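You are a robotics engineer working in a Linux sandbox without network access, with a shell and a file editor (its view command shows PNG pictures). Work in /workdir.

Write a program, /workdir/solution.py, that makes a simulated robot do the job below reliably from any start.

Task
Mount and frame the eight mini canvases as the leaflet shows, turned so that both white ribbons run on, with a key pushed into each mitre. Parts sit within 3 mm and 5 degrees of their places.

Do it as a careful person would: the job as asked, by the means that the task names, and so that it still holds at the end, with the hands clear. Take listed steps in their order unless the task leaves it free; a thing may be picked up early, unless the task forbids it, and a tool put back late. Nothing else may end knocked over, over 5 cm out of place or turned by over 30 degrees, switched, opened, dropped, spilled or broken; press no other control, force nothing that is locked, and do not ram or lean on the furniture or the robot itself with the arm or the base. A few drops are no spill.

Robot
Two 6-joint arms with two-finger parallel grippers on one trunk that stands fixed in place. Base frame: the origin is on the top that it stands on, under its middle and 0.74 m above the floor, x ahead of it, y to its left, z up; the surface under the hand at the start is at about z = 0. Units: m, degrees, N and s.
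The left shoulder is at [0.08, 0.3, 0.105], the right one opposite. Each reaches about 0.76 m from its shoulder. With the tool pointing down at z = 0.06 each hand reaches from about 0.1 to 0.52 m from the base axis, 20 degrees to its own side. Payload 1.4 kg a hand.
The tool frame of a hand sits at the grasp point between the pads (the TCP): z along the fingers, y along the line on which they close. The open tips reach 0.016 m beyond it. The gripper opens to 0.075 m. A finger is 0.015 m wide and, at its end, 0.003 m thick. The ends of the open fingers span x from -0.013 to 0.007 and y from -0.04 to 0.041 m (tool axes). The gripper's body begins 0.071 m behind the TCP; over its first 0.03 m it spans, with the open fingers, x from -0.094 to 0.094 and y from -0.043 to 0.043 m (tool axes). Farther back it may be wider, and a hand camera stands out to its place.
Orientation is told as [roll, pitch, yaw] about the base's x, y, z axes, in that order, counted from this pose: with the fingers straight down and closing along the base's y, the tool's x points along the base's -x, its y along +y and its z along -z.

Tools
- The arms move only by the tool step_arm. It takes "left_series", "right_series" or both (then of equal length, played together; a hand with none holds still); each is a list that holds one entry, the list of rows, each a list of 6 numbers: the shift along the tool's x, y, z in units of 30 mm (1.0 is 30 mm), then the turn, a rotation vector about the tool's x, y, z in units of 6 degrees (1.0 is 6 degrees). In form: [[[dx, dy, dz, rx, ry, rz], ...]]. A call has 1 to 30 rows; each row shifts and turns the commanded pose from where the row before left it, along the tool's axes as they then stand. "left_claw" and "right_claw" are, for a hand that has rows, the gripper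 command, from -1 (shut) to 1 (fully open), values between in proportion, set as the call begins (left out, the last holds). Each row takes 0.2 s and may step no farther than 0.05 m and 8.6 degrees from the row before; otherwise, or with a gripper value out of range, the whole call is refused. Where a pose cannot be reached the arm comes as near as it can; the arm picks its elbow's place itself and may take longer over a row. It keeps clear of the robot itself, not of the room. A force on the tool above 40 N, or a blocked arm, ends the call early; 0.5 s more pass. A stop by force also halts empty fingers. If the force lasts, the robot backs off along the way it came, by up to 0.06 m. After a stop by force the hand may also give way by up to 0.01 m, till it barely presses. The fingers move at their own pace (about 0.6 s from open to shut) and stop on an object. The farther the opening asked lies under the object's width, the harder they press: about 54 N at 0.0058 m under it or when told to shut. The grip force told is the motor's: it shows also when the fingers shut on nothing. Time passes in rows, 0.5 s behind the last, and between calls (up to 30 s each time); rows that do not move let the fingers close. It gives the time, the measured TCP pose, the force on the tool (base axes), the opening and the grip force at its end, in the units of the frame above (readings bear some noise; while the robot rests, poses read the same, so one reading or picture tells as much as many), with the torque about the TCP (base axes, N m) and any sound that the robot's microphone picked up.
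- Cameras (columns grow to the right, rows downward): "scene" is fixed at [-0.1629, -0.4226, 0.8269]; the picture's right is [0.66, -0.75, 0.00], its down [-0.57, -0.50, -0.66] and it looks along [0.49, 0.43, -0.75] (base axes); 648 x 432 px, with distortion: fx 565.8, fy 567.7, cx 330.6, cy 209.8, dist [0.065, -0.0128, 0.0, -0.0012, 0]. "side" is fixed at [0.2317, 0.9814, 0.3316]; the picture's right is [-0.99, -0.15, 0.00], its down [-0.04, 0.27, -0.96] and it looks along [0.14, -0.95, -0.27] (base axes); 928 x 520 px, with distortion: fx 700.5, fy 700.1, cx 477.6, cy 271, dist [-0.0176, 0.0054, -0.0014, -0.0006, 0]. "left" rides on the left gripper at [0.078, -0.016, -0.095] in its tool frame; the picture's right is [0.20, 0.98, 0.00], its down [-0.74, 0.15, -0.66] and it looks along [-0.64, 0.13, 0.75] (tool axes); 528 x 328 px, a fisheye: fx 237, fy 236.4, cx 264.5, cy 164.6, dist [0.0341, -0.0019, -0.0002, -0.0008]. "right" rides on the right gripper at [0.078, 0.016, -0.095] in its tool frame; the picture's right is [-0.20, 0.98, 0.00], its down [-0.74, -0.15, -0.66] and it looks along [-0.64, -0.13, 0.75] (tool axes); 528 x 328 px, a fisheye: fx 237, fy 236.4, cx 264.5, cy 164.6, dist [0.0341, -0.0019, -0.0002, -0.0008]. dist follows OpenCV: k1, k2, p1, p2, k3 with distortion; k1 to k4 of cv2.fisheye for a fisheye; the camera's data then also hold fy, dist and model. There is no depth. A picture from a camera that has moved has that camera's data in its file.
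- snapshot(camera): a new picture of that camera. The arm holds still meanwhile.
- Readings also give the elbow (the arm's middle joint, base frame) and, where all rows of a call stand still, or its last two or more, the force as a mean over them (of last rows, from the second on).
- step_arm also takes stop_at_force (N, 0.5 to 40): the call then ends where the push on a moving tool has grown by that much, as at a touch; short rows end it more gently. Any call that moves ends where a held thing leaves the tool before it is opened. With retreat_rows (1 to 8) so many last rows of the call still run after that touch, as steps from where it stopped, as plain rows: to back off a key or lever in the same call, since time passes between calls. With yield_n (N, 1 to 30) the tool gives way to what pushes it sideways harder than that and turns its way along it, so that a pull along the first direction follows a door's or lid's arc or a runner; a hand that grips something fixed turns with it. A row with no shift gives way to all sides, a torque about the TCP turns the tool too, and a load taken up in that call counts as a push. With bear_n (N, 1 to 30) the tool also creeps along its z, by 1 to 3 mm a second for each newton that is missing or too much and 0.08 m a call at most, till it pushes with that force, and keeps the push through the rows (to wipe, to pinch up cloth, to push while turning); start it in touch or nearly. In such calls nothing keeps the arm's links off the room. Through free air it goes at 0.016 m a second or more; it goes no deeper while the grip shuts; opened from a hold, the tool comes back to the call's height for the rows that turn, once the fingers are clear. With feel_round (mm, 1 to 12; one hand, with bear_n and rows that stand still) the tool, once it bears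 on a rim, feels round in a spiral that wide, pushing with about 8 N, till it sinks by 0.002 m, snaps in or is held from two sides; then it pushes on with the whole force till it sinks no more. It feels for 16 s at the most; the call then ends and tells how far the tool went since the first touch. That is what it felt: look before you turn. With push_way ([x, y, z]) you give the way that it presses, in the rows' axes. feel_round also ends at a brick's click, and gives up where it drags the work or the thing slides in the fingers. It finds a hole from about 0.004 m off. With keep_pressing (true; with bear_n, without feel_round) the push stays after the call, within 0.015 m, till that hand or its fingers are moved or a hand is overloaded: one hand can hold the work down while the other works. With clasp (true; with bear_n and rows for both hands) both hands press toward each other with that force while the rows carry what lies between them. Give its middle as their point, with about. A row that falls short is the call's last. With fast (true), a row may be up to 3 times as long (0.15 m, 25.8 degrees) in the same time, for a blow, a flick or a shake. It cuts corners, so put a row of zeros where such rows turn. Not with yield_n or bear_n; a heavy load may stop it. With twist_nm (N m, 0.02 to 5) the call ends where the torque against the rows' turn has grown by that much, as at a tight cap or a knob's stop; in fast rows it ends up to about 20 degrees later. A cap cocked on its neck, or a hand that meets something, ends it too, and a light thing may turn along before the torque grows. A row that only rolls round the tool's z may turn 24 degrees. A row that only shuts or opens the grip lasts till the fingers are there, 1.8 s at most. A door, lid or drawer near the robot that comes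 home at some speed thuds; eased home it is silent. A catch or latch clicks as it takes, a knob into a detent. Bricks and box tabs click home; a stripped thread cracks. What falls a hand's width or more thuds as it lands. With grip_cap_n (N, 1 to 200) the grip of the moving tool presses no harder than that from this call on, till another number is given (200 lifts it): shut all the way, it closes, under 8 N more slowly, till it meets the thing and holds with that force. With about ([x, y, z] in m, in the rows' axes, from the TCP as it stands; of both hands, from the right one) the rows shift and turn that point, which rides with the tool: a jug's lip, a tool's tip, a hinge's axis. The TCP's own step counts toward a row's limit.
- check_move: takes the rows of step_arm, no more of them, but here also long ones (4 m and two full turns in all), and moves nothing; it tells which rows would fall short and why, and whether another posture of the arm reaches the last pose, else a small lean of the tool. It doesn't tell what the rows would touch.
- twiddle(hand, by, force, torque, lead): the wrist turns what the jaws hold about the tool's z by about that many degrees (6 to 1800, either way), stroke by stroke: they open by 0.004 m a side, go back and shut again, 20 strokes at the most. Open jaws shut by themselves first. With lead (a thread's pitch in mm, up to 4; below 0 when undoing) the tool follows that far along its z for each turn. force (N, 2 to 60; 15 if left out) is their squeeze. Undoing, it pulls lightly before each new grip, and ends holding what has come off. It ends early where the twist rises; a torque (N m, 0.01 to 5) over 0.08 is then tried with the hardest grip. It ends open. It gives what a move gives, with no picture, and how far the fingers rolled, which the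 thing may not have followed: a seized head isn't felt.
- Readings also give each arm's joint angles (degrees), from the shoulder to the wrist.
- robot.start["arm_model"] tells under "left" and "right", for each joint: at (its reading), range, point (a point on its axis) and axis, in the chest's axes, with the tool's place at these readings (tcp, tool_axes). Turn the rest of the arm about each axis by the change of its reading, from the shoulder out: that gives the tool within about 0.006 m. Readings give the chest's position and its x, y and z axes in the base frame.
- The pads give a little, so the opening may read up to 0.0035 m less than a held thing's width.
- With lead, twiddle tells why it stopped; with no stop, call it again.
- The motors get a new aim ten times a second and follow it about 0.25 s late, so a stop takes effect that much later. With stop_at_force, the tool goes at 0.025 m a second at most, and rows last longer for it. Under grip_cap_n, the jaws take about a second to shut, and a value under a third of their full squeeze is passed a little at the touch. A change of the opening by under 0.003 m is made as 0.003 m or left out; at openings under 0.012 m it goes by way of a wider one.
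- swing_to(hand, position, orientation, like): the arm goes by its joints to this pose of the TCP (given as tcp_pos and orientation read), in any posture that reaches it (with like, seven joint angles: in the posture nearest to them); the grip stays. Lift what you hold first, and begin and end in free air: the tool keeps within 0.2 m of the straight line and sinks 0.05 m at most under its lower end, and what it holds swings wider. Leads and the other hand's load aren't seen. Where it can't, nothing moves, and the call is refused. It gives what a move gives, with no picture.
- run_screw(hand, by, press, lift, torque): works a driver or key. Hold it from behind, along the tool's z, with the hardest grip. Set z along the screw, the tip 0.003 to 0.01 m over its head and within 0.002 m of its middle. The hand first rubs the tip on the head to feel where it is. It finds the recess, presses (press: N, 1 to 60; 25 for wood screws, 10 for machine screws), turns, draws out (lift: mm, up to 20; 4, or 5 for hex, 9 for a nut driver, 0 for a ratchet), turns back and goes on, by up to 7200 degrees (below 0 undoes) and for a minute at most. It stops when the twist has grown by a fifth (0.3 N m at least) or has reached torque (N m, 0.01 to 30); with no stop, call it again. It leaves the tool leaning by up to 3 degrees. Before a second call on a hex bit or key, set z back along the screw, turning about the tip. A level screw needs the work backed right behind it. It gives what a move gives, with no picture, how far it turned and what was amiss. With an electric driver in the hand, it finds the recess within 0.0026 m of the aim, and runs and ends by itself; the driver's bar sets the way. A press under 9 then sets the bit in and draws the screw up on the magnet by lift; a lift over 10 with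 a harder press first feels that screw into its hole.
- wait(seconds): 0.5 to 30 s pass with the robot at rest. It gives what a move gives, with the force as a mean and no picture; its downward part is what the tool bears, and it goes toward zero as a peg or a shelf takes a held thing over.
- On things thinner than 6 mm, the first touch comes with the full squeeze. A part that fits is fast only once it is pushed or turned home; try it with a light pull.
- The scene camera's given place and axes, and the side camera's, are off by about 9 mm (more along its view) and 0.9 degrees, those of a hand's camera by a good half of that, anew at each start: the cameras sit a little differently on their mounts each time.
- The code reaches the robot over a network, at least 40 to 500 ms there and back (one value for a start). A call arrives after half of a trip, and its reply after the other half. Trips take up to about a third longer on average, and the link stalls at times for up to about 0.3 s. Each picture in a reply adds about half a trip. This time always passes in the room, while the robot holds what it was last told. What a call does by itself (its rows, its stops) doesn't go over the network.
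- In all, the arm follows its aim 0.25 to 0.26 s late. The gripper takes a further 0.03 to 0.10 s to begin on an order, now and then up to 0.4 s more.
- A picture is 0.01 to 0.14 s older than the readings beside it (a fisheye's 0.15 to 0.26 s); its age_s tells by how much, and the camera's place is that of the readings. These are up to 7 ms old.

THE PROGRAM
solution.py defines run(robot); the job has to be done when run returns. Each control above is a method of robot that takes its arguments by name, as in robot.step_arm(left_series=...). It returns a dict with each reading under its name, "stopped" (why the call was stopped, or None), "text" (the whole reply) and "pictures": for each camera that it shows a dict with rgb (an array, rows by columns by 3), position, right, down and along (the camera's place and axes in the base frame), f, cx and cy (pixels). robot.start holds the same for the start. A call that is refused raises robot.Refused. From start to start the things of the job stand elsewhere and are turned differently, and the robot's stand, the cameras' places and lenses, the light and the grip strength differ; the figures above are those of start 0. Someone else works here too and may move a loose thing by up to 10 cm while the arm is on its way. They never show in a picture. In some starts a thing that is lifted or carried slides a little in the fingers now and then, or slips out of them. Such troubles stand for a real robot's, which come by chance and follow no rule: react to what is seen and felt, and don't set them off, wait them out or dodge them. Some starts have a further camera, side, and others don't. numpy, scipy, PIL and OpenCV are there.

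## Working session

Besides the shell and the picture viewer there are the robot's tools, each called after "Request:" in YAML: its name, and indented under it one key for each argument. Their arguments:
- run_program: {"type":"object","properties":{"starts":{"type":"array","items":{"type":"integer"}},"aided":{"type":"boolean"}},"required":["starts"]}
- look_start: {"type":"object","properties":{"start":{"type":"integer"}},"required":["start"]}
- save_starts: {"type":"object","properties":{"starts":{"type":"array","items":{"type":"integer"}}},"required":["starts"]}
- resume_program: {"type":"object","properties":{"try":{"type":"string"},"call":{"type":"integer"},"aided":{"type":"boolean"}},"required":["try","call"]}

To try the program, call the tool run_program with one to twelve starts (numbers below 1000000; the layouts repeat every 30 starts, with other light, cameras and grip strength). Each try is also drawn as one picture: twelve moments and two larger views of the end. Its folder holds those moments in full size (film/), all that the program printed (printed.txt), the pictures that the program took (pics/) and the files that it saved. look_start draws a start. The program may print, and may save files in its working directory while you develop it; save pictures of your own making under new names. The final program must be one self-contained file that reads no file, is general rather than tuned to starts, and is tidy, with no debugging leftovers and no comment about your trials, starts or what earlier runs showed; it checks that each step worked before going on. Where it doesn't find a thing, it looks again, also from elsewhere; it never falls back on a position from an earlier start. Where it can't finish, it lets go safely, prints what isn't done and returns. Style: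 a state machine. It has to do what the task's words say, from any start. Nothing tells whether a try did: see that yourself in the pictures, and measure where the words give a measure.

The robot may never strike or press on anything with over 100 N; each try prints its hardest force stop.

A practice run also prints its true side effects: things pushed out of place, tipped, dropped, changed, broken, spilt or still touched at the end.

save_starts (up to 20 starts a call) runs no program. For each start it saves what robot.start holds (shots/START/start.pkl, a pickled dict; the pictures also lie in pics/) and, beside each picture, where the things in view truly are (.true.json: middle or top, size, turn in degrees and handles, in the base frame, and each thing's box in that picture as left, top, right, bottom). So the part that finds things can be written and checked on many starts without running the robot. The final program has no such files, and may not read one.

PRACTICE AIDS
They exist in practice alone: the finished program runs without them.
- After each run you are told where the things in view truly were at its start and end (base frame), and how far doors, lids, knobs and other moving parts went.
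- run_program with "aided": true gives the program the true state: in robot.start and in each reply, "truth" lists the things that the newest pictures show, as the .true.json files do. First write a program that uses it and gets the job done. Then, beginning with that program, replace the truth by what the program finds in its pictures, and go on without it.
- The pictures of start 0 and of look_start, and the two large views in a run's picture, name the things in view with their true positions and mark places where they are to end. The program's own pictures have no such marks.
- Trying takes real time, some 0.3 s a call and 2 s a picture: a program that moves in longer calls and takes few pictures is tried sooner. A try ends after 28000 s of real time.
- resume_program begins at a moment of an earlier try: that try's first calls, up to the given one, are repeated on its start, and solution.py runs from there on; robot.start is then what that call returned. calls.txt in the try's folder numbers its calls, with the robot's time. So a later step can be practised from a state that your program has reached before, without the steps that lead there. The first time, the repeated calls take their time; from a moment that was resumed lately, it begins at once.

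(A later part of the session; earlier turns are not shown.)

```bash
cd /workdir && cat src/l_job.py
```

```text
# --------------------------------------------------------------------------------------
# The job, as a state machine: each state is a method that returns the next one
# --------------------------------------------------------------------------------------

# The height over its seat at which a part may first touch, how closely it is aimed,
# and how far the shoulder then dips it.
ENTRY = {"canvas": (0.0083, 0.0006, 0.0045), "short bar": (0.017, 0.0005, 0.0045),
         "long bar": (0.020, 0.0005, 0.008), "key": (0.010, 0.0003, 0.0045)}
AIM_OFFSETS = np.array([(0, 0), (0, 0), (0, 0.7), (0, -0.7), (0.6, 0), (-0.6, 0)]) * MM
AIM_HEIGHT = 0.0045
SEAT_PLAY = spread((0.25, 0.25, 0.05), (0.02, 0.02, 0.08))  # how far a push may shift the board and what is on it
EASY = 1.5  # the cost of a carry beyond which a detour is weighed
HARD = 2.5  # and beyond which awkward grips are
SLOT_LOOKS, MOST_SETBACKS, MOST_STATES = 4, 12, 2000


class Job:
    """`part` is the part being dealt with, `carry` the plan for it and `stage` the kind of part whose turn it is."""

    def __init__(self, robot):
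        self.scene = Scene(robot)
        self.survey = self.part = self.carry = None
        self.stage, self.looks_left, self.misses = "canvas", 14, 0
        self.dropped = set()

    def run(self):
        state = self.wake
        for _ in range(MOST_STATES):
            try:
                state = state()
            except Interrupted:
                state = self.recover
            if state is None:
                break
        self.finish()

    @property
    def arm(self):
        return self.carry.arm

    # Getting to know the room

    def wake(self):
        scene = self.scene
        for arm in scene.arms:
            mounted = scene.find_mount(arm, Picture(scene.robot.start["pictures"][arm.name]))
            arm.resume()
            park(scene, arm)
            if not mounted:
                arm.set_fingers(FULL_OPENING)
                scene.find_mount(arm, scene.snapshot(arm))
        self.survey = Survey(scene)
        return self.find_board

    def find_board(self):
        scene, survey = self.scene, self.survey
        for looks in range(24):
            if looks % 8 == 0:
                survey.want(np.array([0.33, 0]), 0.25)
            arm = survey.move_on(scene.arms)
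            view = View(scene, arm, scene.snapshot(arm))
            T, score = view.guess_board()
            if score > 0.55:
                scene.board.assume(T, lying(15, 4))
                if scene.observe(arm, view.picture, [scene.board], least=0.55):
                    return self.calibrate
                scene.board.pose = None
            survey.note(view)
            if score > 0.45:
                survey.want(T[:3, 3], 0.1)
        return None

    def calibrate(self):
        """Each hand looks at the board, which ties the arms' true poses to it."""
        for arm in sorted(self.scene.arms, key=lambda arm: -abs(arm.q - PARKED).max()):
            self.survey.wanted[:] = 0
            self.survey.want(self.scene.board.pose[:3, 3], 0.1)
            self.take_in(self.survey.move_on([arm]))
        self.survey.want(self.scene.board.pose[:3, 3], 0.35)
        return self.search

    def search(self):
        if not self.looks_left or all(part.pose is not None for part in self.scene.parts):
            return self.choose
        self.looks_left -= 1
        self.take_in(self.survey.move_on(self.scene.arms))
        return self.search

    def take_in(self, arm, doubted=()):
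        """Takes a picture, forgets the parts that are not where they were, and finds unknown ones.

        Gives the parts that the picture confirms. Those that are `doubted` are checked more closely.
        """
        scene, picture = self.scene, self.scene.snapshot(arm)
        for part, leeway in doubted:
            scene.recheck(arm, picture, part, leeway)
        seen = set(scene.observe(arm, picture, scene.nearby(arm, 0.3)))
        view = View(scene, arm, picture)
        for part, _ in doubted:
            if part.seat is None and not Finder(view, part).agrees():
                seen.discard(part)
            elif part not in seen:
                seen.update(scene.observe(arm, picture, [part], least=0.25))
        for part in scene.nearby(arm, 0.3)[1:]:
            part.absences = 0 if part in seen else part.absences + Finder(view, part).is_gone()
            if part.absences > (0 if part.seat is None else 2):
                self.lose(part)
        for part in reversed(scene.parts):
            if part.pose is None and Finder(view, part).find(part in self.dropped):
                seen.add(part)
            if part in seen and part in self.dropped and part.material == "bar" and part.slot_votes < 3:
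                part.slot_votes += Finder(view, part).slot_votes()
                if part.slot_votes < (-0.5 if part.seat is None else -2.5):
                    part.turn_over()
        self.survey.note(view)
        self.survey.note_leaflet(view)
        return seen

    def lose(self, part, fallen=False):
        """Forgets where a part is, and calls for a search round its last place.

        One that has fallen may be mistaken for others of its kind, or may have knocked them over.
        """
        self.survey.want(self.scene.board.pose[:3, 3], 0.35, 0.02)
        self.survey.want(part.place()[:3, 3], 0.08)
        if fallen or part.seat is not None or part.setbacks > 1:
            self.dropped.update(other for other in self.scene.parts if other.name == part.name)
        if part.holder:
            part.holder.load = None
        part.pose = part.holder = part.seat = None
        part.absences = part.slot_votes = 0
        part.slot_looks = SLOT_LOOKS * (part in self.dropped and part.material == "bar")
        self.looks_left = 8

    # Deciding what to do next

    def free_seats(self, part):
        """The seats that no other part has been put on or lies on."""
        board = self.scene.board.pose
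        taken = [(other.pose if other.seat is None else board @ other.seat)[:3, 3] for other in self.scene.parts
                 if other.name == part.name and other is not part and other.pose is not None]
        return [seat for seat in seats(part.kind, part.colour)
                if all(np.linalg.norm((board @ seat)[:3, 3] - p) > 0.015 for p in taken)]

    def plan(self, part, detour=False):
        """The easiest carry for a part: to a seat or, where that is hard or a detour is asked for, to a free spot."""
        spots = functools.cache(lambda: self.survey.free_spots(part))
        for awkward in (False, True):
            planner = Planner(self.scene, part, self.free_seats(part), awkward)
            carry = planner.direct()
            if detour or carry.cost > EASY + part.detours:
                staged = planner.by_way_of(*spots())
                carry = staged if detour or staged.cost + part.detours < carry.cost else carry
            if part.holder or carry.cost < HARD - 0.5 * part.setbacks:
                break
        return carry

    def choose(self):
        """Canvases, then bars, then keys. Within a stage, what lies on other things is first, then what is easiest."""
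        todo = [part for part in self.scene.parts if part.seat is None]
        if not todo or todo[0].kind != self.stage:
            return self.inspect
        todo = [part for part in todo if part.kind == self.stage and part.setbacks < MOST_SETBACKS]
        if not todo:
            return None
        missing = [part for part in todo if part.pose is None and part in self.dropped and part.setbacks < 4]
        known = [part for part in todo if part.pose is not None and not missing]
        known.sort(key=lambda part: (lies_flat(part.pose) or part.setbacks > 5,
                                     Planner(self.scene, part, self.free_seats(part)).direct().cost + part.setbacks))
        for self.part in known:
            if self.part.slot_looks and self.part.slot_votes < 0.9:
                return self.examine
            self.carry = self.plan(self.part)
            if np.isfinite(self.carry.cost):
                return self.approach
        for part in missing or todo:
            part.setbacks += 3
            if part.pose is not None:
                self.lose(part)
            elif part.setbacks > 3:
                self.dropped.add(part)
                part.slot_looks = SLOT_LOOKS * (part.material == "bar")
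        self.survey.want(self.scene.board.pose[:3, 3], 0.45, 0.3)
        self.looks_left = 12
        return self.search

    def examine(self):
        """Only the slots in its ends tell which way up a dropped bar lies."""
        part = self.part
        part.slot_looks -= 1
        self.survey.wanted[:] = 0
        self.survey.want(apply(part.pose, ((-1) ** part.slot_looks * (part.size[0] - 0.015), 0, 0)), 0.02)
        self.take_in(self.survey.move_on(self.scene.arms))
        return self.search if part.pose is None else self.choose

    # Taking a part

    def grip_pose(self):
        return self.part.pose @ self.carry.grip

    def clearance(self, opening):
        """How much room the hand has on its way down to the part."""
        q = self.arm.joints(pick_poses(self.grip_pose()))
        return -1 if np.isnan(q).any() else Room(self.scene, self.arm, [self.part]).gaps(q, opening).min()

    def approach(self):
        """Goes over the part and makes sure that it is still there."""
        scene, arm, part, planned = self.scene, self.arm, self.part, self.part.pose
        park(scene, scene.other(arm))
        arm.resume()
        opening = grip_width(part, self.carry.grip) + PICK_GAP
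        if self.clearance(opening) < 0.004:
            opening += NARROW_GAP - PICK_GAP
        travel(scene, arm, arm.joints(pick_poses(self.grip_pose())[0]), opening)
        scene.belief.loosen(part, FALLEN / 9 if planned[2, 3] > 0.002 else lying(1, 1))
        if part not in self.take_in(arm, [(part, lying(6, 0.8 / part.size[0] ** 0.7))]):
            part.setbacks += 1
            if part.pose is not None:
                self.lose(part)
            return self.search
        change = to_vector(inv(planned) @ part.pose)
        if max(np.linalg.norm(change[:3]) / 0.012, np.linalg.norm(change[3:]) / (8 * DEG)) > 1 \
                or self.clearance(opening) < TIGHT_GAP / 2:
            part.setbacks += 1
            return self.choose
        return self.descend

    def descend(self):
        """Brings the open fingers round the part, in two steps where there is little room."""
        scene, arm, part = self.scene, self.arm, self.part
        if self.clearance(grip_width(part, self.carry.grip) + PICK_GAP) < 0.006:
            arm.glide(self.grip_pose() @ shift(z=-0.02), 0.4)
            look(scene, arm)
        _, near, there = pick_poses(self.grip_pose())
        arm.follow(np.vstack([arm.line(near), arm.line(there, near)]), 0.4)
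        tolerance = np.array((2, 3, 1.5) if part.kind == "key" else (3, 3, 2)) * MM
        for tries in range(4):
            scene.belief.loosen(part, lying(0.5, 0.5))
            if part not in self.take_in(arm, [(part, lying(3, 0.4 / part.size[0] ** 0.7))]):
                break
            error = to_vector(inv(self.grip_pose()) @ arm.tool())
            if (abs(error[:3]) < tolerance * (1 + tries * (0.3 if self.carry.seat is None else 0.1))).all():
                return self.grip
            arm.glide(self.grip_pose() @ shift(*-0.3 * error[:3]), 0.25, free=False)
        part.setbacks += 1
        self.rise(arm)
        return self.search

    def grip(self):
        arm, part = self.arm, self.part
        opening = arm.opening
        most = grip_width(part, self.carry.grip)
        least = most if is_square(part, self.carry.grip) else 0.55 * min(most, 2 * part.size[1])
        arm.set_fingers(0)
        if not least - 0.0025 < arm.opening + PAD_GIVE < most + 0.0025:
            arm.set_fingers(opening)
            self.rise(arm)
            self.scene.belief.loosen(part, lying(4, 4))
            part.setbacks += 1
            return self.choose
        attach(arm, part)
        self.misses = 0
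        return self.lift

    def rise(self, arm, height=0.05):
        """Goes straight up or, where the arm is too short for that, back along the fingers."""
        try:
            arm.glide(shift(z=height) @ arm.tool(), 0.4, free=False)
        except NoWay:
            arm.glide(arm.tool() @ shift(z=-height), 0.4, free=False)

    def lift(self):
        if self.carry.seat is not None and miss(self.part, self.seat_error()) < 0.002:
            return self.press
        self.rise(self.arm)
        look(self.scene, self.arm)
        return self.bring

    # Bringing it to its place

    def bring(self):
        """Carries the part over its goal, planned anew for the way it sits in the fingers."""
        scene, part = self.scene, self.part
        arm, carry = part.holder, self.plan(part, detour=self.misses >= len(AIM_OFFSETS))
        if not np.isfinite(carry.cost):
            part.setbacks += 1
            self.put_down(arm)
            return self.search
        self.carry, held = carry, part.pose
        travel(scene, arm, arm.joints(place_poses(carry.goal @ inv(held))[0]))
        look(scene, arm)
        if np.linalg.norm(to_vector(inv(held) @ part.pose) / np.repeat((0.003, 4 * DEG), 3)) > 1:
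            return self.bring
        return self.set_down if carry.seat is None else self.aim

    def set_down(self):
        """Leaves the part on a free spot, to be taken again with a better grip or by the other hand.

        One that is tilted there tips over its lowest edge once the fingers are drawn back.
        """
        arm, part, goal = self.arm, self.part, self.carry.goal
        near, there = (shift(z=z - SPOT_HEIGHT) @ goal @ inv(part.pose) for z in (0.012, -0.0015))
        arm.follow(np.vstack([arm.line(near), arm.line(there, near)]), 0.3, free=False)
        T, way, (_, half, height) = part.place(), int(np.sign(goal[2, 1].round(3))), part.size
        self.let_go(arm)
        T = flat(*apply(T, (0, -way * half, 0))[:2], np.arctan2(T[1, 0], T[0, 0])) @ shift(y=-way * height / 2)
        part.lay(part.roll + way)
        part.assume(T, lying(4, 2))
        part.detours = 0 if way else part.detours + 1
        part.setbacks += part.detours > 2
        if way:
            part.slot_votes, part.slot_looks = 2 * (part.roll % 2), SLOT_LOOKS * (part.material == "bar")
            arm.glide(arm.tool() @ shift(z=-0.03), 0.2, free=False)
        self.rise(arm)
        self.take_in(arm)
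        return self.search if part.pose is None else self.choose

    def let_go(self, arm):
        part, opening = arm.load, arm.load_width + RELEASE_GAP
        detach(arm, spread(0.5, 0.5))
        arm.set_fingers(opening)
        return part

    def put_down(self, arm):
        """Lowers a part that can go nowhere till it rests on what is under it."""
        part = arm.load
        points = np.vstack(skin(part.shape, 150)[:2])
        T = resting(part.place()[None].copy(), points, Room(self.scene, arm).low)[0]
        with contextlib.suppress(Interrupted):
            arm.glide(T @ inv(part.pose), 0.3, free=False)
        if arm.load:
            self.let_go(arm)
            self.lose(part, fallen=True)
        self.rise(arm)

    # Putting it on

    def seat_pose(self, part, seat):
        """Where a seat is. A key's goes with the two bars that form its slot."""
        T = self.scene.board.pose @ seat
        bars = [bar for bar in self.scene.parts if part.kind == "key" and bar.material == "bar"
                and bar.seat is not None and box_distance(T[None, :3, 3], [bar.box()])[0] < 0.01]
        shifts = [to_vector(inv(T) @ bar.pose @ inv(bar.seat) @ seat) for bar in bars]
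        return T @ from_vector(np.mean(shifts, 0)) if bars else T

    def seat_error(self):
        return to_vector(inv(self.seat_pose(self.part, self.carry.seat)) @ self.part.place())

    def aim(self):
        """Holds the part just over its seat, corrects by sight till it would land right, and dips it."""
        arm, part = self.arm, self.part
        touch, tolerance, depth = ENTRY[part.kind]

        def target():
            return self.seat_pose(part, self.carry.seat) @ shift(*AIM_OFFSETS[self.misses], touch)

        arm.follow(np.vstack([arm.line(target() @ shift(z=0.016) @ inv(part.pose)), above(arm, target(), AIM_HEIGHT)]), 0.25)
        arm.resume()
        for nudges in range(10):
            look(self.scene, arm)
            error, rates, angle = landing(arm, target())
            height = (inv(target()) @ part.place())[2, 3]
            if miss(part, error) < tolerance * (1 + nudges / 10) or nudges == 9:
                break
            change = best_nudge(part, error, rates)
            change[1] = -0.3 * DEG * (height < 0.002)
            arm.nudge(change)
        dip(arm, angle * (height + depth) / height if height > 0.001 else DEG)
        look(self.scene, arm, YIELD)
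        return self.press

    def press(self):
        """Pushes the part home, gently till it has entered. One that does not give is lifted and aimed anew."""
        scene, arm, part = self.scene, self.arm, self.part
        touch, _, depth = ENTRY[part.kind]
        entered = touch - depth + 0.0027
        for pushes in range(4):
            height = self.seat_error()[2]
            if height > entered and pushes:
                break
            goal = height - 0.009 if height > entered else -0.003 * (pushes + 1)
            arm.glide(self.seat_pose(part, self.carry.seat) @ shift(z=goal) @ inv(part.pose), 0.15, free=False)
            for body in scene.known():
                if body is scene.board or body.seat is not None:
                    scene.belief.loosen(body, SEAT_PLAY / 4)
            look(scene, arm, YIELD)
            if goal < 0 and self.seat_error()[2] < 0.0012 + 0.0004 * pushes:
                return self.release
        if part.kind == "key" and not self.misses and self.seat_error()[2] > entered:
            correct_distance(arm, touch - 0.6 * MM - self.seat_error()[2])
        self.misses += 1
        self.rise(arm, touch + 0.008 - self.seat_error()[2])
        if self.misses % 3:
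            return self.aim
        part.setbacks += 1
        self.rise(arm, 0.025)
        return self.bring

    def release(self):
        arm, part = self.arm, self.part
        self.let_go(arm)
        part.seat = self.carry.seat
        self.rise(arm, PLACE_HOVER)
        self.check_seats(arm, [part])
        return self.search if part.pose is None else self.choose

    # Checking

    def check_seats(self, arm, parts):
        """Gives the parts that a look confirms. One that is seen off its seat twice running has to be done again."""
        seen = self.take_in(arm, [(part, spread(2, 0.25 / part.size[0] ** 0.7)) for part in parts])
        for part in [part for part in parts if part in seen and part.seat is not None]:
            seat = self.seat_pose(part, part.seat)
            error = to_vector(inv(seat) @ part.pose)
            off = np.linalg.norm(error[:3]) > 0.0025 or np.linalg.norm(error[3:]) > 4 * DEG
            part.doubts = off * (part.doubts + 1)
            if part.doubts == 1:
                part.assume(seat, spread(0.5, 0.5), self.scene.board)
                seen.discard(part)
            elif part.doubts:
                part.seat, part.doubts = None, 0
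                part.setbacks += 2
        return seen

    def inspect(self):
        """After each stage, all that has been put on is looked over."""
        scene = self.scene
        unseen = {part for part in scene.parts if part.seat is not None}
        for looks in range(6):
            if unseen and (looks < 4 or any(part.doubts for part in unseen)):
                self.survey.wanted[:] = 0
                for part in unseen:
                    self.survey.want(part.pose[:3, 3], 0.03)
                unseen -= self.check_seats(self.survey.move_on(scene.arms), unseen)
                unseen = {part for part in unseen if part.seat is not None}
        todo = [part for part in scene.parts if part.seat is None]
        if not todo:
            return None
        self.stage = todo[0].kind
        return self.choose

    # When a move has been cut short

    def recover(self):
        """Finds out whether the part is still held, gets the hand clear, and goes on from there."""
        scene = self.scene
        for arm in scene.arms:
            arm.resume()
        if self.survey is None or scene.board.pose is None:
            self.looks_left -= 1
            return None if self.looks_left < 0 else self.find_board if self.survey else self.wake
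        if self.part:
            self.part.setbacks += 1
        for arm in scene.arms:
            if arm.has_dropped():
                self.lose(arm.load, fallen=True)
            if arm.tool()[2, 3] < 0.07:
                with contextlib.suppress(Interrupted):
                    self.rise(arm, 0.04)
            if arm.load and arm.load.setbacks < MOST_SETBACKS:
                return self.bring
            if arm.load:
                self.put_down(arm)
        return self.search

    def finish(self):
        for arm in self.scene.arms:
            with contextlib.suppress(Interrupted):
                if arm.load:
                    self.put_down(arm)
                park(self.scene, arm)
        left = [part.name for part in self.scene.parts if part.seat is None]
        print("Not done: " + ", ".join(left) if left else "All canvases, bars and keys are in place.")


def run(robot):
    Job(robot).run()
```

```bash
cd /workdir && cat src/e_arm.py src/i_hands.py src/b_kinematics.py
```

```text
# --------------------------------------------------------------------------------------
# An arm: where its tool truly is, and how to drive its soft, sticky joints
# --------------------------------------------------------------------------------------

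BACKLASH = np.array([0.17, 0.07, 0.04, 0.07, 0.14, 0.08]) * DEG
FLEX = np.array([0, 0.06, 0, 0.35, 0.8, 0]) * DEG  # beyond the encoders, per N m
DRIFT = spread(0.45, 0.11)  # what the calibration leaves over; it changes with the posture
NUDGE_YIELD = np.array([0.8, 1.0, 1.0, 0.8, 0.65, 0.9])  # how much of a push beyond the friction is followed
READING_NOISE = spread(0.08, 0.06)
ROW_SHIFT, ROW_TURN = 0.048, 8.3 * DEG


class Interrupted(Exception):
    """A move was stopped or refused."""


class NoWay(Interrupted):
    """No clear way to a place was found; nothing has moved."""


class Arm:
    """`q` are the joints as read, `command` those that the motors were last told.

    The true tool pose follows from the readings by the calibration `state`: joint offsets,
    then small motions of the arm's foot, of the tool, and a drift that fades as the arm moves.
    """

    def __init__(self, robot, name, belief):
        self.robot, self.name, self.belief = robot, name, belief
        self.side = 1 if name == "left" else -1
        self.state = np.zeros(24)
        self.state[[8, 10, 12, 14, 16]] = -1.8 * MM, -1.0 * DEG, -1.1 * MM, -1.3 * MM, -0.2 * DEG
        self.slack = np.zeros(6)
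        self.trailing, self.breakaway = np.ones((2, 6)), np.ones((2, 6))
        self.read(robot.start)
        self.command = self.q
        self.load, self.load_width = None, 0.0
        self.nominal_mount = inv(forward(self.q, self.side)) @ Picture(robot.start["pictures"][name]).pose
        self.mount = self.nominal_mount
        prior = block_diag(np.diag((np.array([0.5, 0.4, 0.4, 3, 1.6, 2.6]) * DEG) ** 2),
                           spread((5, 5, 2.5), (0.2, 0.35, 0.01)), spread(0.4, 0.15), DRIFT)
        tie = np.eye(24)
        tie[6:9, :6] = -jacobian(self.q, self.side)[:3]
        belief.add(self, tie @ prior @ tie.T)

    def read(self, reply):
        rotation = Rotation.from_euler("xyz", reply[self.name + "_orientation"], degrees=True).as_matrix()
        told = np.delete(reply[self.name + "_joint angles"], 2) * DEG
        T = forward(told, self.side)
        gap = np.r_[reply[self.name + "_tcp_pos"] - T[:3, 3], to_vector(pose(rotation=rotation) @ DOWN @ inv(T))[3:]]
        rates = jacobian(told, self.side)
        self.q = told + rates.T @ np.linalg.solve(rates @ rates.T + READING_NOISE / (0.04 * DEG) ** 2, gap)
        self.opening = reply[self.name + "_grip_width"]
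        self.force = np.array(reply[self.name + "_ft_force"])

    def finger_gap(self):
        return self.load_width if self.load else max(self.opening, 0)

    def has_dropped(self):
        return self.load is not None and self.opening < self.load_width - 0.005

    # Calibration

    def correct(self, change):
        self.state += change

    def foot(self):
        return pose(shoulder(self.side)) @ from_vector(self.state[6:12]) @ pose(-shoulder(self.side))

    def bend(self, q):
        return self.state[:6] + self.slack + FLEX * weight_torques(q, self.side)

    def tool(self, q=None):
        """The true tool pose at these readings (the present ones if none are given)."""
        q = self.q if q is None else q
        return self.foot() @ forward(q + self.bend(q), self.side) @ from_vector(self.state[12:18] + self.state[18:])

    def joints(self, T):
        """The readings at which the tool is truly at T (..., 4, 4)."""
        q = backward(inv(self.foot()) @ T @ inv(from_vector(self.state[12:18] + self.state[18:])), self.side)
        return q - self.bend(q - self.state[:6])

    def camera(self, q=None):
        return self.tool(q) @ self.mount

    def sensitivity(self):
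        """How the tool moves, in its own axes, with each number of the calibration."""
        T = self.tool()
        to_tool = block_diag(T[:3, :3].T, T[:3, :3].T)
        return np.hstack([to_tool @ jacobian(self.q + self.state[:6], self.side),
                          carry_over(inv(T) @ pose(shoulder(self.side))), np.eye(6), np.eye(6)])

    # Driving

    def friction(self, q):
        """How far each joint trails its command."""
        band = np.tile(np.array([0.42, 0.35, 1.15, 1.3, 1.05, 0.88]) * DEG, np.shape(q)[:-1] + (1,))
        band[..., 1] += 0.14 * DEG * abs(weight_torques(q, self.side)[..., 1])
        return band

    def send(self, commands, opening=None):
        """Plays joint commands, one a row; steps that are too long take several rows."""
        rows, before = [], self.q
        for start, end in itertools.pairwise([self.command, *commands]):
            step = to_vector(inv(forward(start, self.side)) @ forward(end, self.side))
            n = int(max(np.linalg.norm(step[:3]) / ROW_SHIFT, np.linalg.norm(step[3:]) / ROW_TURN)) + 1
            for a, b in itertools.pairwise(np.linspace(start, end, n + 1)):
                step = to_vector(inv(forward(a, self.side)) @ forward(b, self.side))
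                rows.append(np.r_[step[:3] / 0.03, step[3:] / (6 * DEG)].tolist())
        options = {} if opening is None else {self.name + "_claw": float(min(2 * opening / FULL_OPENING - 1, 1))}
        for first in range(0, len(rows), 30):
            try:
                reply = self.robot.step_arm(**{self.name + "_series": [rows[first:first + 30]]}, **options)
            except self.robot.Refused as refusal:
                self.resume()
                raise Interrupted(str(refusal)) from refusal
            self.read(reply)
            if reply["stopped"] or "out of reach" in reply["text"] or self.has_dropped():
                self.moved(before)
                self.resume()
                raise Interrupted(reply["stopped"] or "the arm fell short or lost its load")
        self.command = commands[-1]
        self.moved(before)

    def moved(self, before):
        travel, drift = self.q - before, slice(self.block.stop - 6, self.block.stop)
        slack, self.slack = self.slack, np.clip(self.slack - travel, -BACKLASH, BACKLASH)
        kept = 0.97 * np.exp(-np.linalg.norm(travel) / (40 * DEG))
        self.state[18:] *= kept
        self.belief.fade(drift, kept, DRIFT)
        play = self.sensitivity()[:, :6] * np.minimum(0.4 * abs(travel) + 0.2 * abs(self.slack - slack), 0.4 * BACKLASH)
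        self.belief.covariance[drift, drift] += play @ play.T

    def follow(self, waypoints, pace=1.0, opening=None, free=True):
        """Goes through joint waypoints, each joint's command leading by its friction, and eases to a stop."""
        path = np.array([self.q, *waypoints])
        if np.isnan(path).any():
            raise NoWay
        tools = forward(path, self.side)
        shifts = np.linalg.norm(np.diff(tools[:, :3, 3], axis=0), axis=1) / 0.036
        turns = abs(np.diff(path, axis=0) / (np.array([6, 5, 6, 6, 6, 7.4]) * DEG)).max(1)
        rows = np.r_[0, np.cumsum(np.maximum(shifts, turns) / pace + 1e-6)]
        times = np.linspace(0, 1, int(np.ceil(rows[-1] * 1.15)) + 2)[1:]
        ramp = min(0.5, 2.0 / len(times))
        progress = np.where(times < 1 - ramp, times, 1 - ramp / 2 - (1 - times) ** 2 / (2 * ramp)) / (1 - ramp / 2)
        path = np.stack([np.interp(progress * rows[-1], rows, joint) for joint in path.T], 1)
        lead, slack, leads = np.zeros(6), self.slack, []
        for step in np.diff(np.vstack([self.q, path]), axis=0):
            lead = np.clip(lead + step / (0.2 * DEG), -1, 1)
            slack = np.clip(slack - step, -BACKLASH, BACKLASH)
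            leads.append(lead)
        band = self.friction(path)
        commands = path + leads * band * np.where(np.array(leads) > 0, *self.trailing)
        commands = np.clip(commands, JOINT_LOW + 0.3 * DEG, JOINT_HIGH - 0.3 * DEG)
        self.send([*commands, commands[-1]], opening)
        self.slack = slack
        if free:
            for way, sign in enumerate((1, -1)):
                trailed = np.clip(sign * (self.command - self.q) / band[-1], 0.3, 1.8)
                self.trailing[way] += 0.25 * (lead * sign == 1) * (trailed - self.trailing[way])

    def nudge(self, change):
        """Moves joints by a fraction of their friction, with a short push; it learns how hard that has to be."""
        before, band, signs = self.q, self.friction(self.q), np.sign(change)
        push = signs * (band * np.where(change > 0, *self.breakaway) + abs(change) / NUDGE_YIELD)
        self.send([before, before + push, before + push, before])
        missing = signs * (change - (self.q - before)) / NUDGE_YIELD / band
        for way, sign in enumerate((1, -1)):
            self.breakaway[way] += (signs == sign) * np.clip(0.5 * missing, -0.08, 0.12)
        self.breakaway = np.clip(self.breakaway, 0.6, 1.7)

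    def line(self, T, start=None):
        """Joint waypoints along the straight way to the true tool pose T."""
        start = self.tool() if start is None else start
        step = to_vector(inv(start) @ T)
        n = int(np.linalg.norm(step[:3]) / 0.008 + np.linalg.norm(step[3:]) / (5 * DEG)) + 1
        return self.joints(np.array([start @ from_vector(step * (i + 1) / n) for i in range(n)]))

    def glide(self, T, pace=0.5, opening=None, free=True):
        self.follow(self.line(T), pace, opening, free)

    def set_fingers(self, opening):
        """Moves the fingers while the joints rest without strain."""
        self.send([self.q] * 3, opening)

    def resume(self):
        """Sets the motors' command, which is not told and which rows only add to, to where the arm is."""
        T, self.command = forward(self.q, self.side), self.q
        angles = Rotation.from_matrix((T @ DOWN)[:3, :3]).as_euler("xyz", degrees=True)
        with contextlib.suppress(self.robot.Refused):
            self.read(self.robot.swing_to(hand=self.name, position=T[:3, 3].tolist(), orientation=angles.tolist()))
            self.moved(self.command)
# --------------------------------------------------------------------------------------
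# Taking, carrying and letting go
# --------------------------------------------------------------------------------------

PAD_GIVE = 0.0006  # by how much the opening reads under the width of what is held
# How a part may sit, slide, yield to a push and creep between the pads (tool axes).
FRESH_GRIP = spread((0.7, 0.3, 0.5), (0.5, 0.8, 0.4))
SLIDE = spread((3, 0.1, 3), (0.3, 6, 0.3))
YIELD = spread((0.3, 0.1, 0.3), (0.2, 0.5, 0.2))
CREEP = spread(0.05, 0.05)


def travel(scene, arm, goal, opening=None):
    """Takes the arm through the air to the joint angles `goal`."""
    load = load_balls(arm.load, arm.load.pose) if arm.load else None
    path = None if np.isnan(goal).any() else Room(scene, arm).way(
        arm.q, goal, max(arm.finger_gap(), opening or 0), load)
    if path is None:
        raise NoWay
    arm.follow(path, 1.0, opening)


def park(scene, arm):
    if abs(arm.q - PARKED).max() > 8 * DEG:
        travel(scene, arm, PARKED)


def look(scene, arm, play=CREEP):
    """Takes a picture, corrects the belief with the things that it shows, and returns them."""
    picture = scene.snapshot(arm)
    if arm.load:
        scene.belief.loosen(arm.load, in_hand(arm.load.pose, play))
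    if arm.load and not scene.shaded_slots(arm):  # a slot's rim is easily taken for the key's edge
        scene.recheck(arm, picture, arm.load, in_hand(arm.load.pose, SLIDE))
    return scene.observe(arm, picture, scene.nearby(arm))


def attach(arm, part):
    """The pads centre the part and, unless the grip is skew, lay its faces against theirs."""
    held = inv(arm.tool()) @ part.place()
    square = is_square(part, inv(held))
    if square:
        axis, pinch = held[:3, abs(held[1, :3]).argmax()], apply(inv(held), PINCH)
        held[:3, :3] = Rotation.from_rotvec(np.cross(axis, (0, np.sign(axis[1]), 0))).as_matrix() @ held[:3, :3]
        held[:3, 3] = PINCH - held[:3, :3] @ pinch
    held[1, 3] -= apply(held, (0, 0, part.size[2] / 2))[1]
    part.assume(held, in_hand(held, FRESH_GRIP) + (0 if square else spread((1.5, 1.5, 0.5), (4, 4, 10))))
    part.holder, arm.load, arm.load_width = arm, part, arm.opening + PAD_GIVE


def in_hand(held, covariance):
    """A covariance, told about the pads in the tool's axes, in the axes of the held part."""
    lever = carry_over(inv(held) @ pose(PINCH))
    return lever @ covariance @ lever.T


def correct_distance(arm, higher):
    """A touch has shown the held part to be higher than believed. Pictures leave only its distance that unsure."""
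    sight = unit(apply(inv(arm.load.pose), arm.mount[:3, 3]))
    rate = arm.load.place()[2, :3] @ sight
    arm.load.correct(np.r_[sight * np.clip(higher, -0.002, 0.002) * rate / (rate ** 2 + 0.25), 0, 0, 0])


def detach(arm, covariance):
    part, arm.load = arm.load, None
    part.assume(part.place(), covariance, arm)


# --------------------------------------------------------------------------------------
# Aiming. The last millimetres are gone by the shoulder alone, while friction locks the
# other joints, so where the part will land is known before it touches
# --------------------------------------------------------------------------------------

LEVER = {"canvas": 0.025, "long bar": 0.09, "short bar": 0.035, "key": 0.012}  # of what has to fit
SMALLEST_NUDGE = np.array([0.10, np.inf, 0.3, 0.09, 0.04, 0.04]) * DEG


def landing(arm, target):
    """Where the held part comes down if only the shoulder moves.

    Gives its error in the axes of `target`, how each joint changes that, and the shoulder's turn.
    """
    T = arm.load.place()
    rates = block_diag(target[:3, :3].T, target[:3, :3].T) @ jacobian(arm.q + arm.state[:6], arm.side, T[:3, 3])
    error, arc = to_vector(inv(target) @ T), rates[:, 1] / rates[2, 1]
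    return error - arc * error[2], rates - np.outer(arc, rates[2]), -error[2] / rates[2, 1]


def miss(part, error):
    return np.linalg.norm(error[:2]) + 0.7 * LEVER[part.kind] * abs(error[5])


def best_nudge(part, error, rates):
    """The change of the joints that best takes an error away, without steps too small to be made."""
    weights = np.array([1, 1, 0, 0.012, 0.012, LEVER[part.kind]])
    A, b, options = rates * weights[:, None], -error * weights, []
    for used in itertools.product((False, True), (False,), *[(False, True)] * 4):
        used, change = np.array(used), np.zeros(6)
        if used.any():
            change[used] = np.linalg.solve(A[:, used].T @ A[:, used] + 1e-5 * np.eye(used.sum()), A[:, used].T @ b)
            scatter = ((SMALLEST_NUDGE[used] + 0.2 * abs(change[used])) * np.linalg.norm(A[:, used], axis=0)) ** 2
            options.append((((A @ change - b) ** 2).sum() + 0.5 * scatter.sum(), change))
    return min(options, key=lambda option: option[0])[1]


def above(arm, target, height):
    """The joints from which the shoulder alone brings the held part down by `height` to the target."""
    q = arm.joints(target @ inv(arm.load.pose))
    return q - np.eye(6)[1] * height / -jacobian(q, arm.side, target[:3, 3])[2, 1]


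def dip(arm, turn_by):
    """Lowers the tool with the shoulder alone."""
    q, band = arm.q, arm.friction(arm.q)[1] * arm.trailing[0, 1]
    arm.send([q + np.eye(6)[1] * angle for angle in (0, band, band + turn_by / 2, band + turn_by, band + turn_by)])


# --------------------------------------------------------------------------------------
# The arms' kinematics. `side` is +1 for the left arm and -1 for the right one
# --------------------------------------------------------------------------------------

DOWN = turn(1, np.pi)  # the tool's axes at roll = pitch = yaw = 0
UPPER_ARM, FOREARM, FOREARM_DROP, WRIST = 0.264, 0.245, 0.06, 0.074
WRIST_TO_TOOL = np.array([0.044, 0.0, 0.1663])
JOINT_AXES = (2, 1, 1, 1, 0, 2)
JOINT_STEPS = ((0, 0, 0), (0.02, 0, 0), (0, 0, UPPER_ARM), (-FOREARM_DROP, 0, FOREARM), (0, 0, WRIST), (0, 0, 0))
JOINT_LOW = np.array([-148, -88, 2, -88, 2, -118]) * DEG
JOINT_HIGH = np.array([173, 118, 175, 88, 178, 118]) * DEG


def shoulder(side):
    return np.array([0.06, 0.3 * side, 0.105])


def joint_signs(side):
    return np.array([-side, 1, 1, 1, -side, -side])


def links(q, side):
    """The frames of the six joints and of the tool, for joint angles of shape (..., 6)."""
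    angles = (q - (0, 0, 0, 0, np.pi / 2, 0)) * joint_signs(side)
    T, frames = pose(shoulder(side)), []
    for j in range(6):
        T = T @ pose(JOINT_STEPS[j]) @ turn(JOINT_AXES[j], angles[..., j])
        frames.append(T)
    return frames + [T @ pose(WRIST_TO_TOOL)]


def forward(q, side):
    return links(q, side)[-1]


def backward(T, side):
    """Joint angles for tool poses of shape (..., 4, 4); NaN where the arm is too short."""
    R = T[..., :3, :3]
    wrist = T[..., :3, 3] - R @ WRIST_TO_TOOL - shoulder(side)
    heading = np.arctan2(wrist[..., 1], wrist[..., 0])
    M = turn(2, -heading)[..., :3, :3] @ R
    lean = -np.arcsin(np.clip(M[..., 1, 2], -1, 1))
    pitch = np.arctan2(M[..., 0, 2], M[..., 2, 2]) % (2 * np.pi)
    rest = (turn(0, -lean) @ turn(1, -pitch))[..., :3, :3] @ M
    roll = np.arctan2(rest[..., 1, 0], rest[..., 0, 0])
    out = np.hypot(wrist[..., 0], wrist[..., 1]) - JOINT_STEPS[1][0] - WRIST * np.sin(pitch)
    up = wrist[..., 2] - WRIST * np.cos(pitch)
    lower = np.hypot(FOREARM, FOREARM_DROP)
    cosine = (out ** 2 + up ** 2 - UPPER_ARM ** 2 - lower ** 2) / (2 * UPPER_ARM * lower)
    bend = np.arccos(np.where(abs(cosine) < 1, cosine, np.nan))
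    lift = np.arctan2(out, up) - np.arctan2(lower * np.sin(bend), UPPER_ARM + lower * np.cos(bend))
    elbow = bend + np.arctan2(FOREARM_DROP, FOREARM)
    return np.stack([-side * heading, lift, elbow, pitch - lift - elbow, np.pi / 2 - side * lean, -side * roll], -1)


def jacobian(q, side, point=None):
    """How a point of the hand (the TCP if none is given) shifts and turns with each joint."""
    frames = links(q, side)
    point = frames[-1][:3, 3] if point is None else point
    axes = np.array([f[:3, a] for f, a in zip(frames, JOINT_AXES)]) * joint_signs(side)[:, None]
    return np.hstack([np.cross(axes, point - np.array([f[:3, 3] for f in frames[:6]])), axes]).T


def weight_torques(q, side):
    """Roughly what the arm's own weight puts on each joint (N m)."""
    frames = links(q, side)
    masses = ((1, (0, 0, 0.13), 1.2), (2, (-0.05, 0, 0.12), 1.0), (4, (0, 0, 0), 0.85), (6, (-0.035, 0, -0.09), 0.8))
    torques = np.zeros(np.shape(q))
    for link, centre, mass in masses:
        centre = frames[link][..., :3, :3] @ np.array(centre) + frames[link][..., :3, 3]
        for j in range(1, min(link, 5) + 1):
            lever, axis = centre - frames[j][..., :3, 3], frames[j][..., :3, JOINT_AXES[j]]
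            torques[..., j] += 9.81 * mass * (lever[..., 0] * axis[..., 1] - lever[..., 1] * axis[..., 0])
    return torques * joint_signs(side)
```

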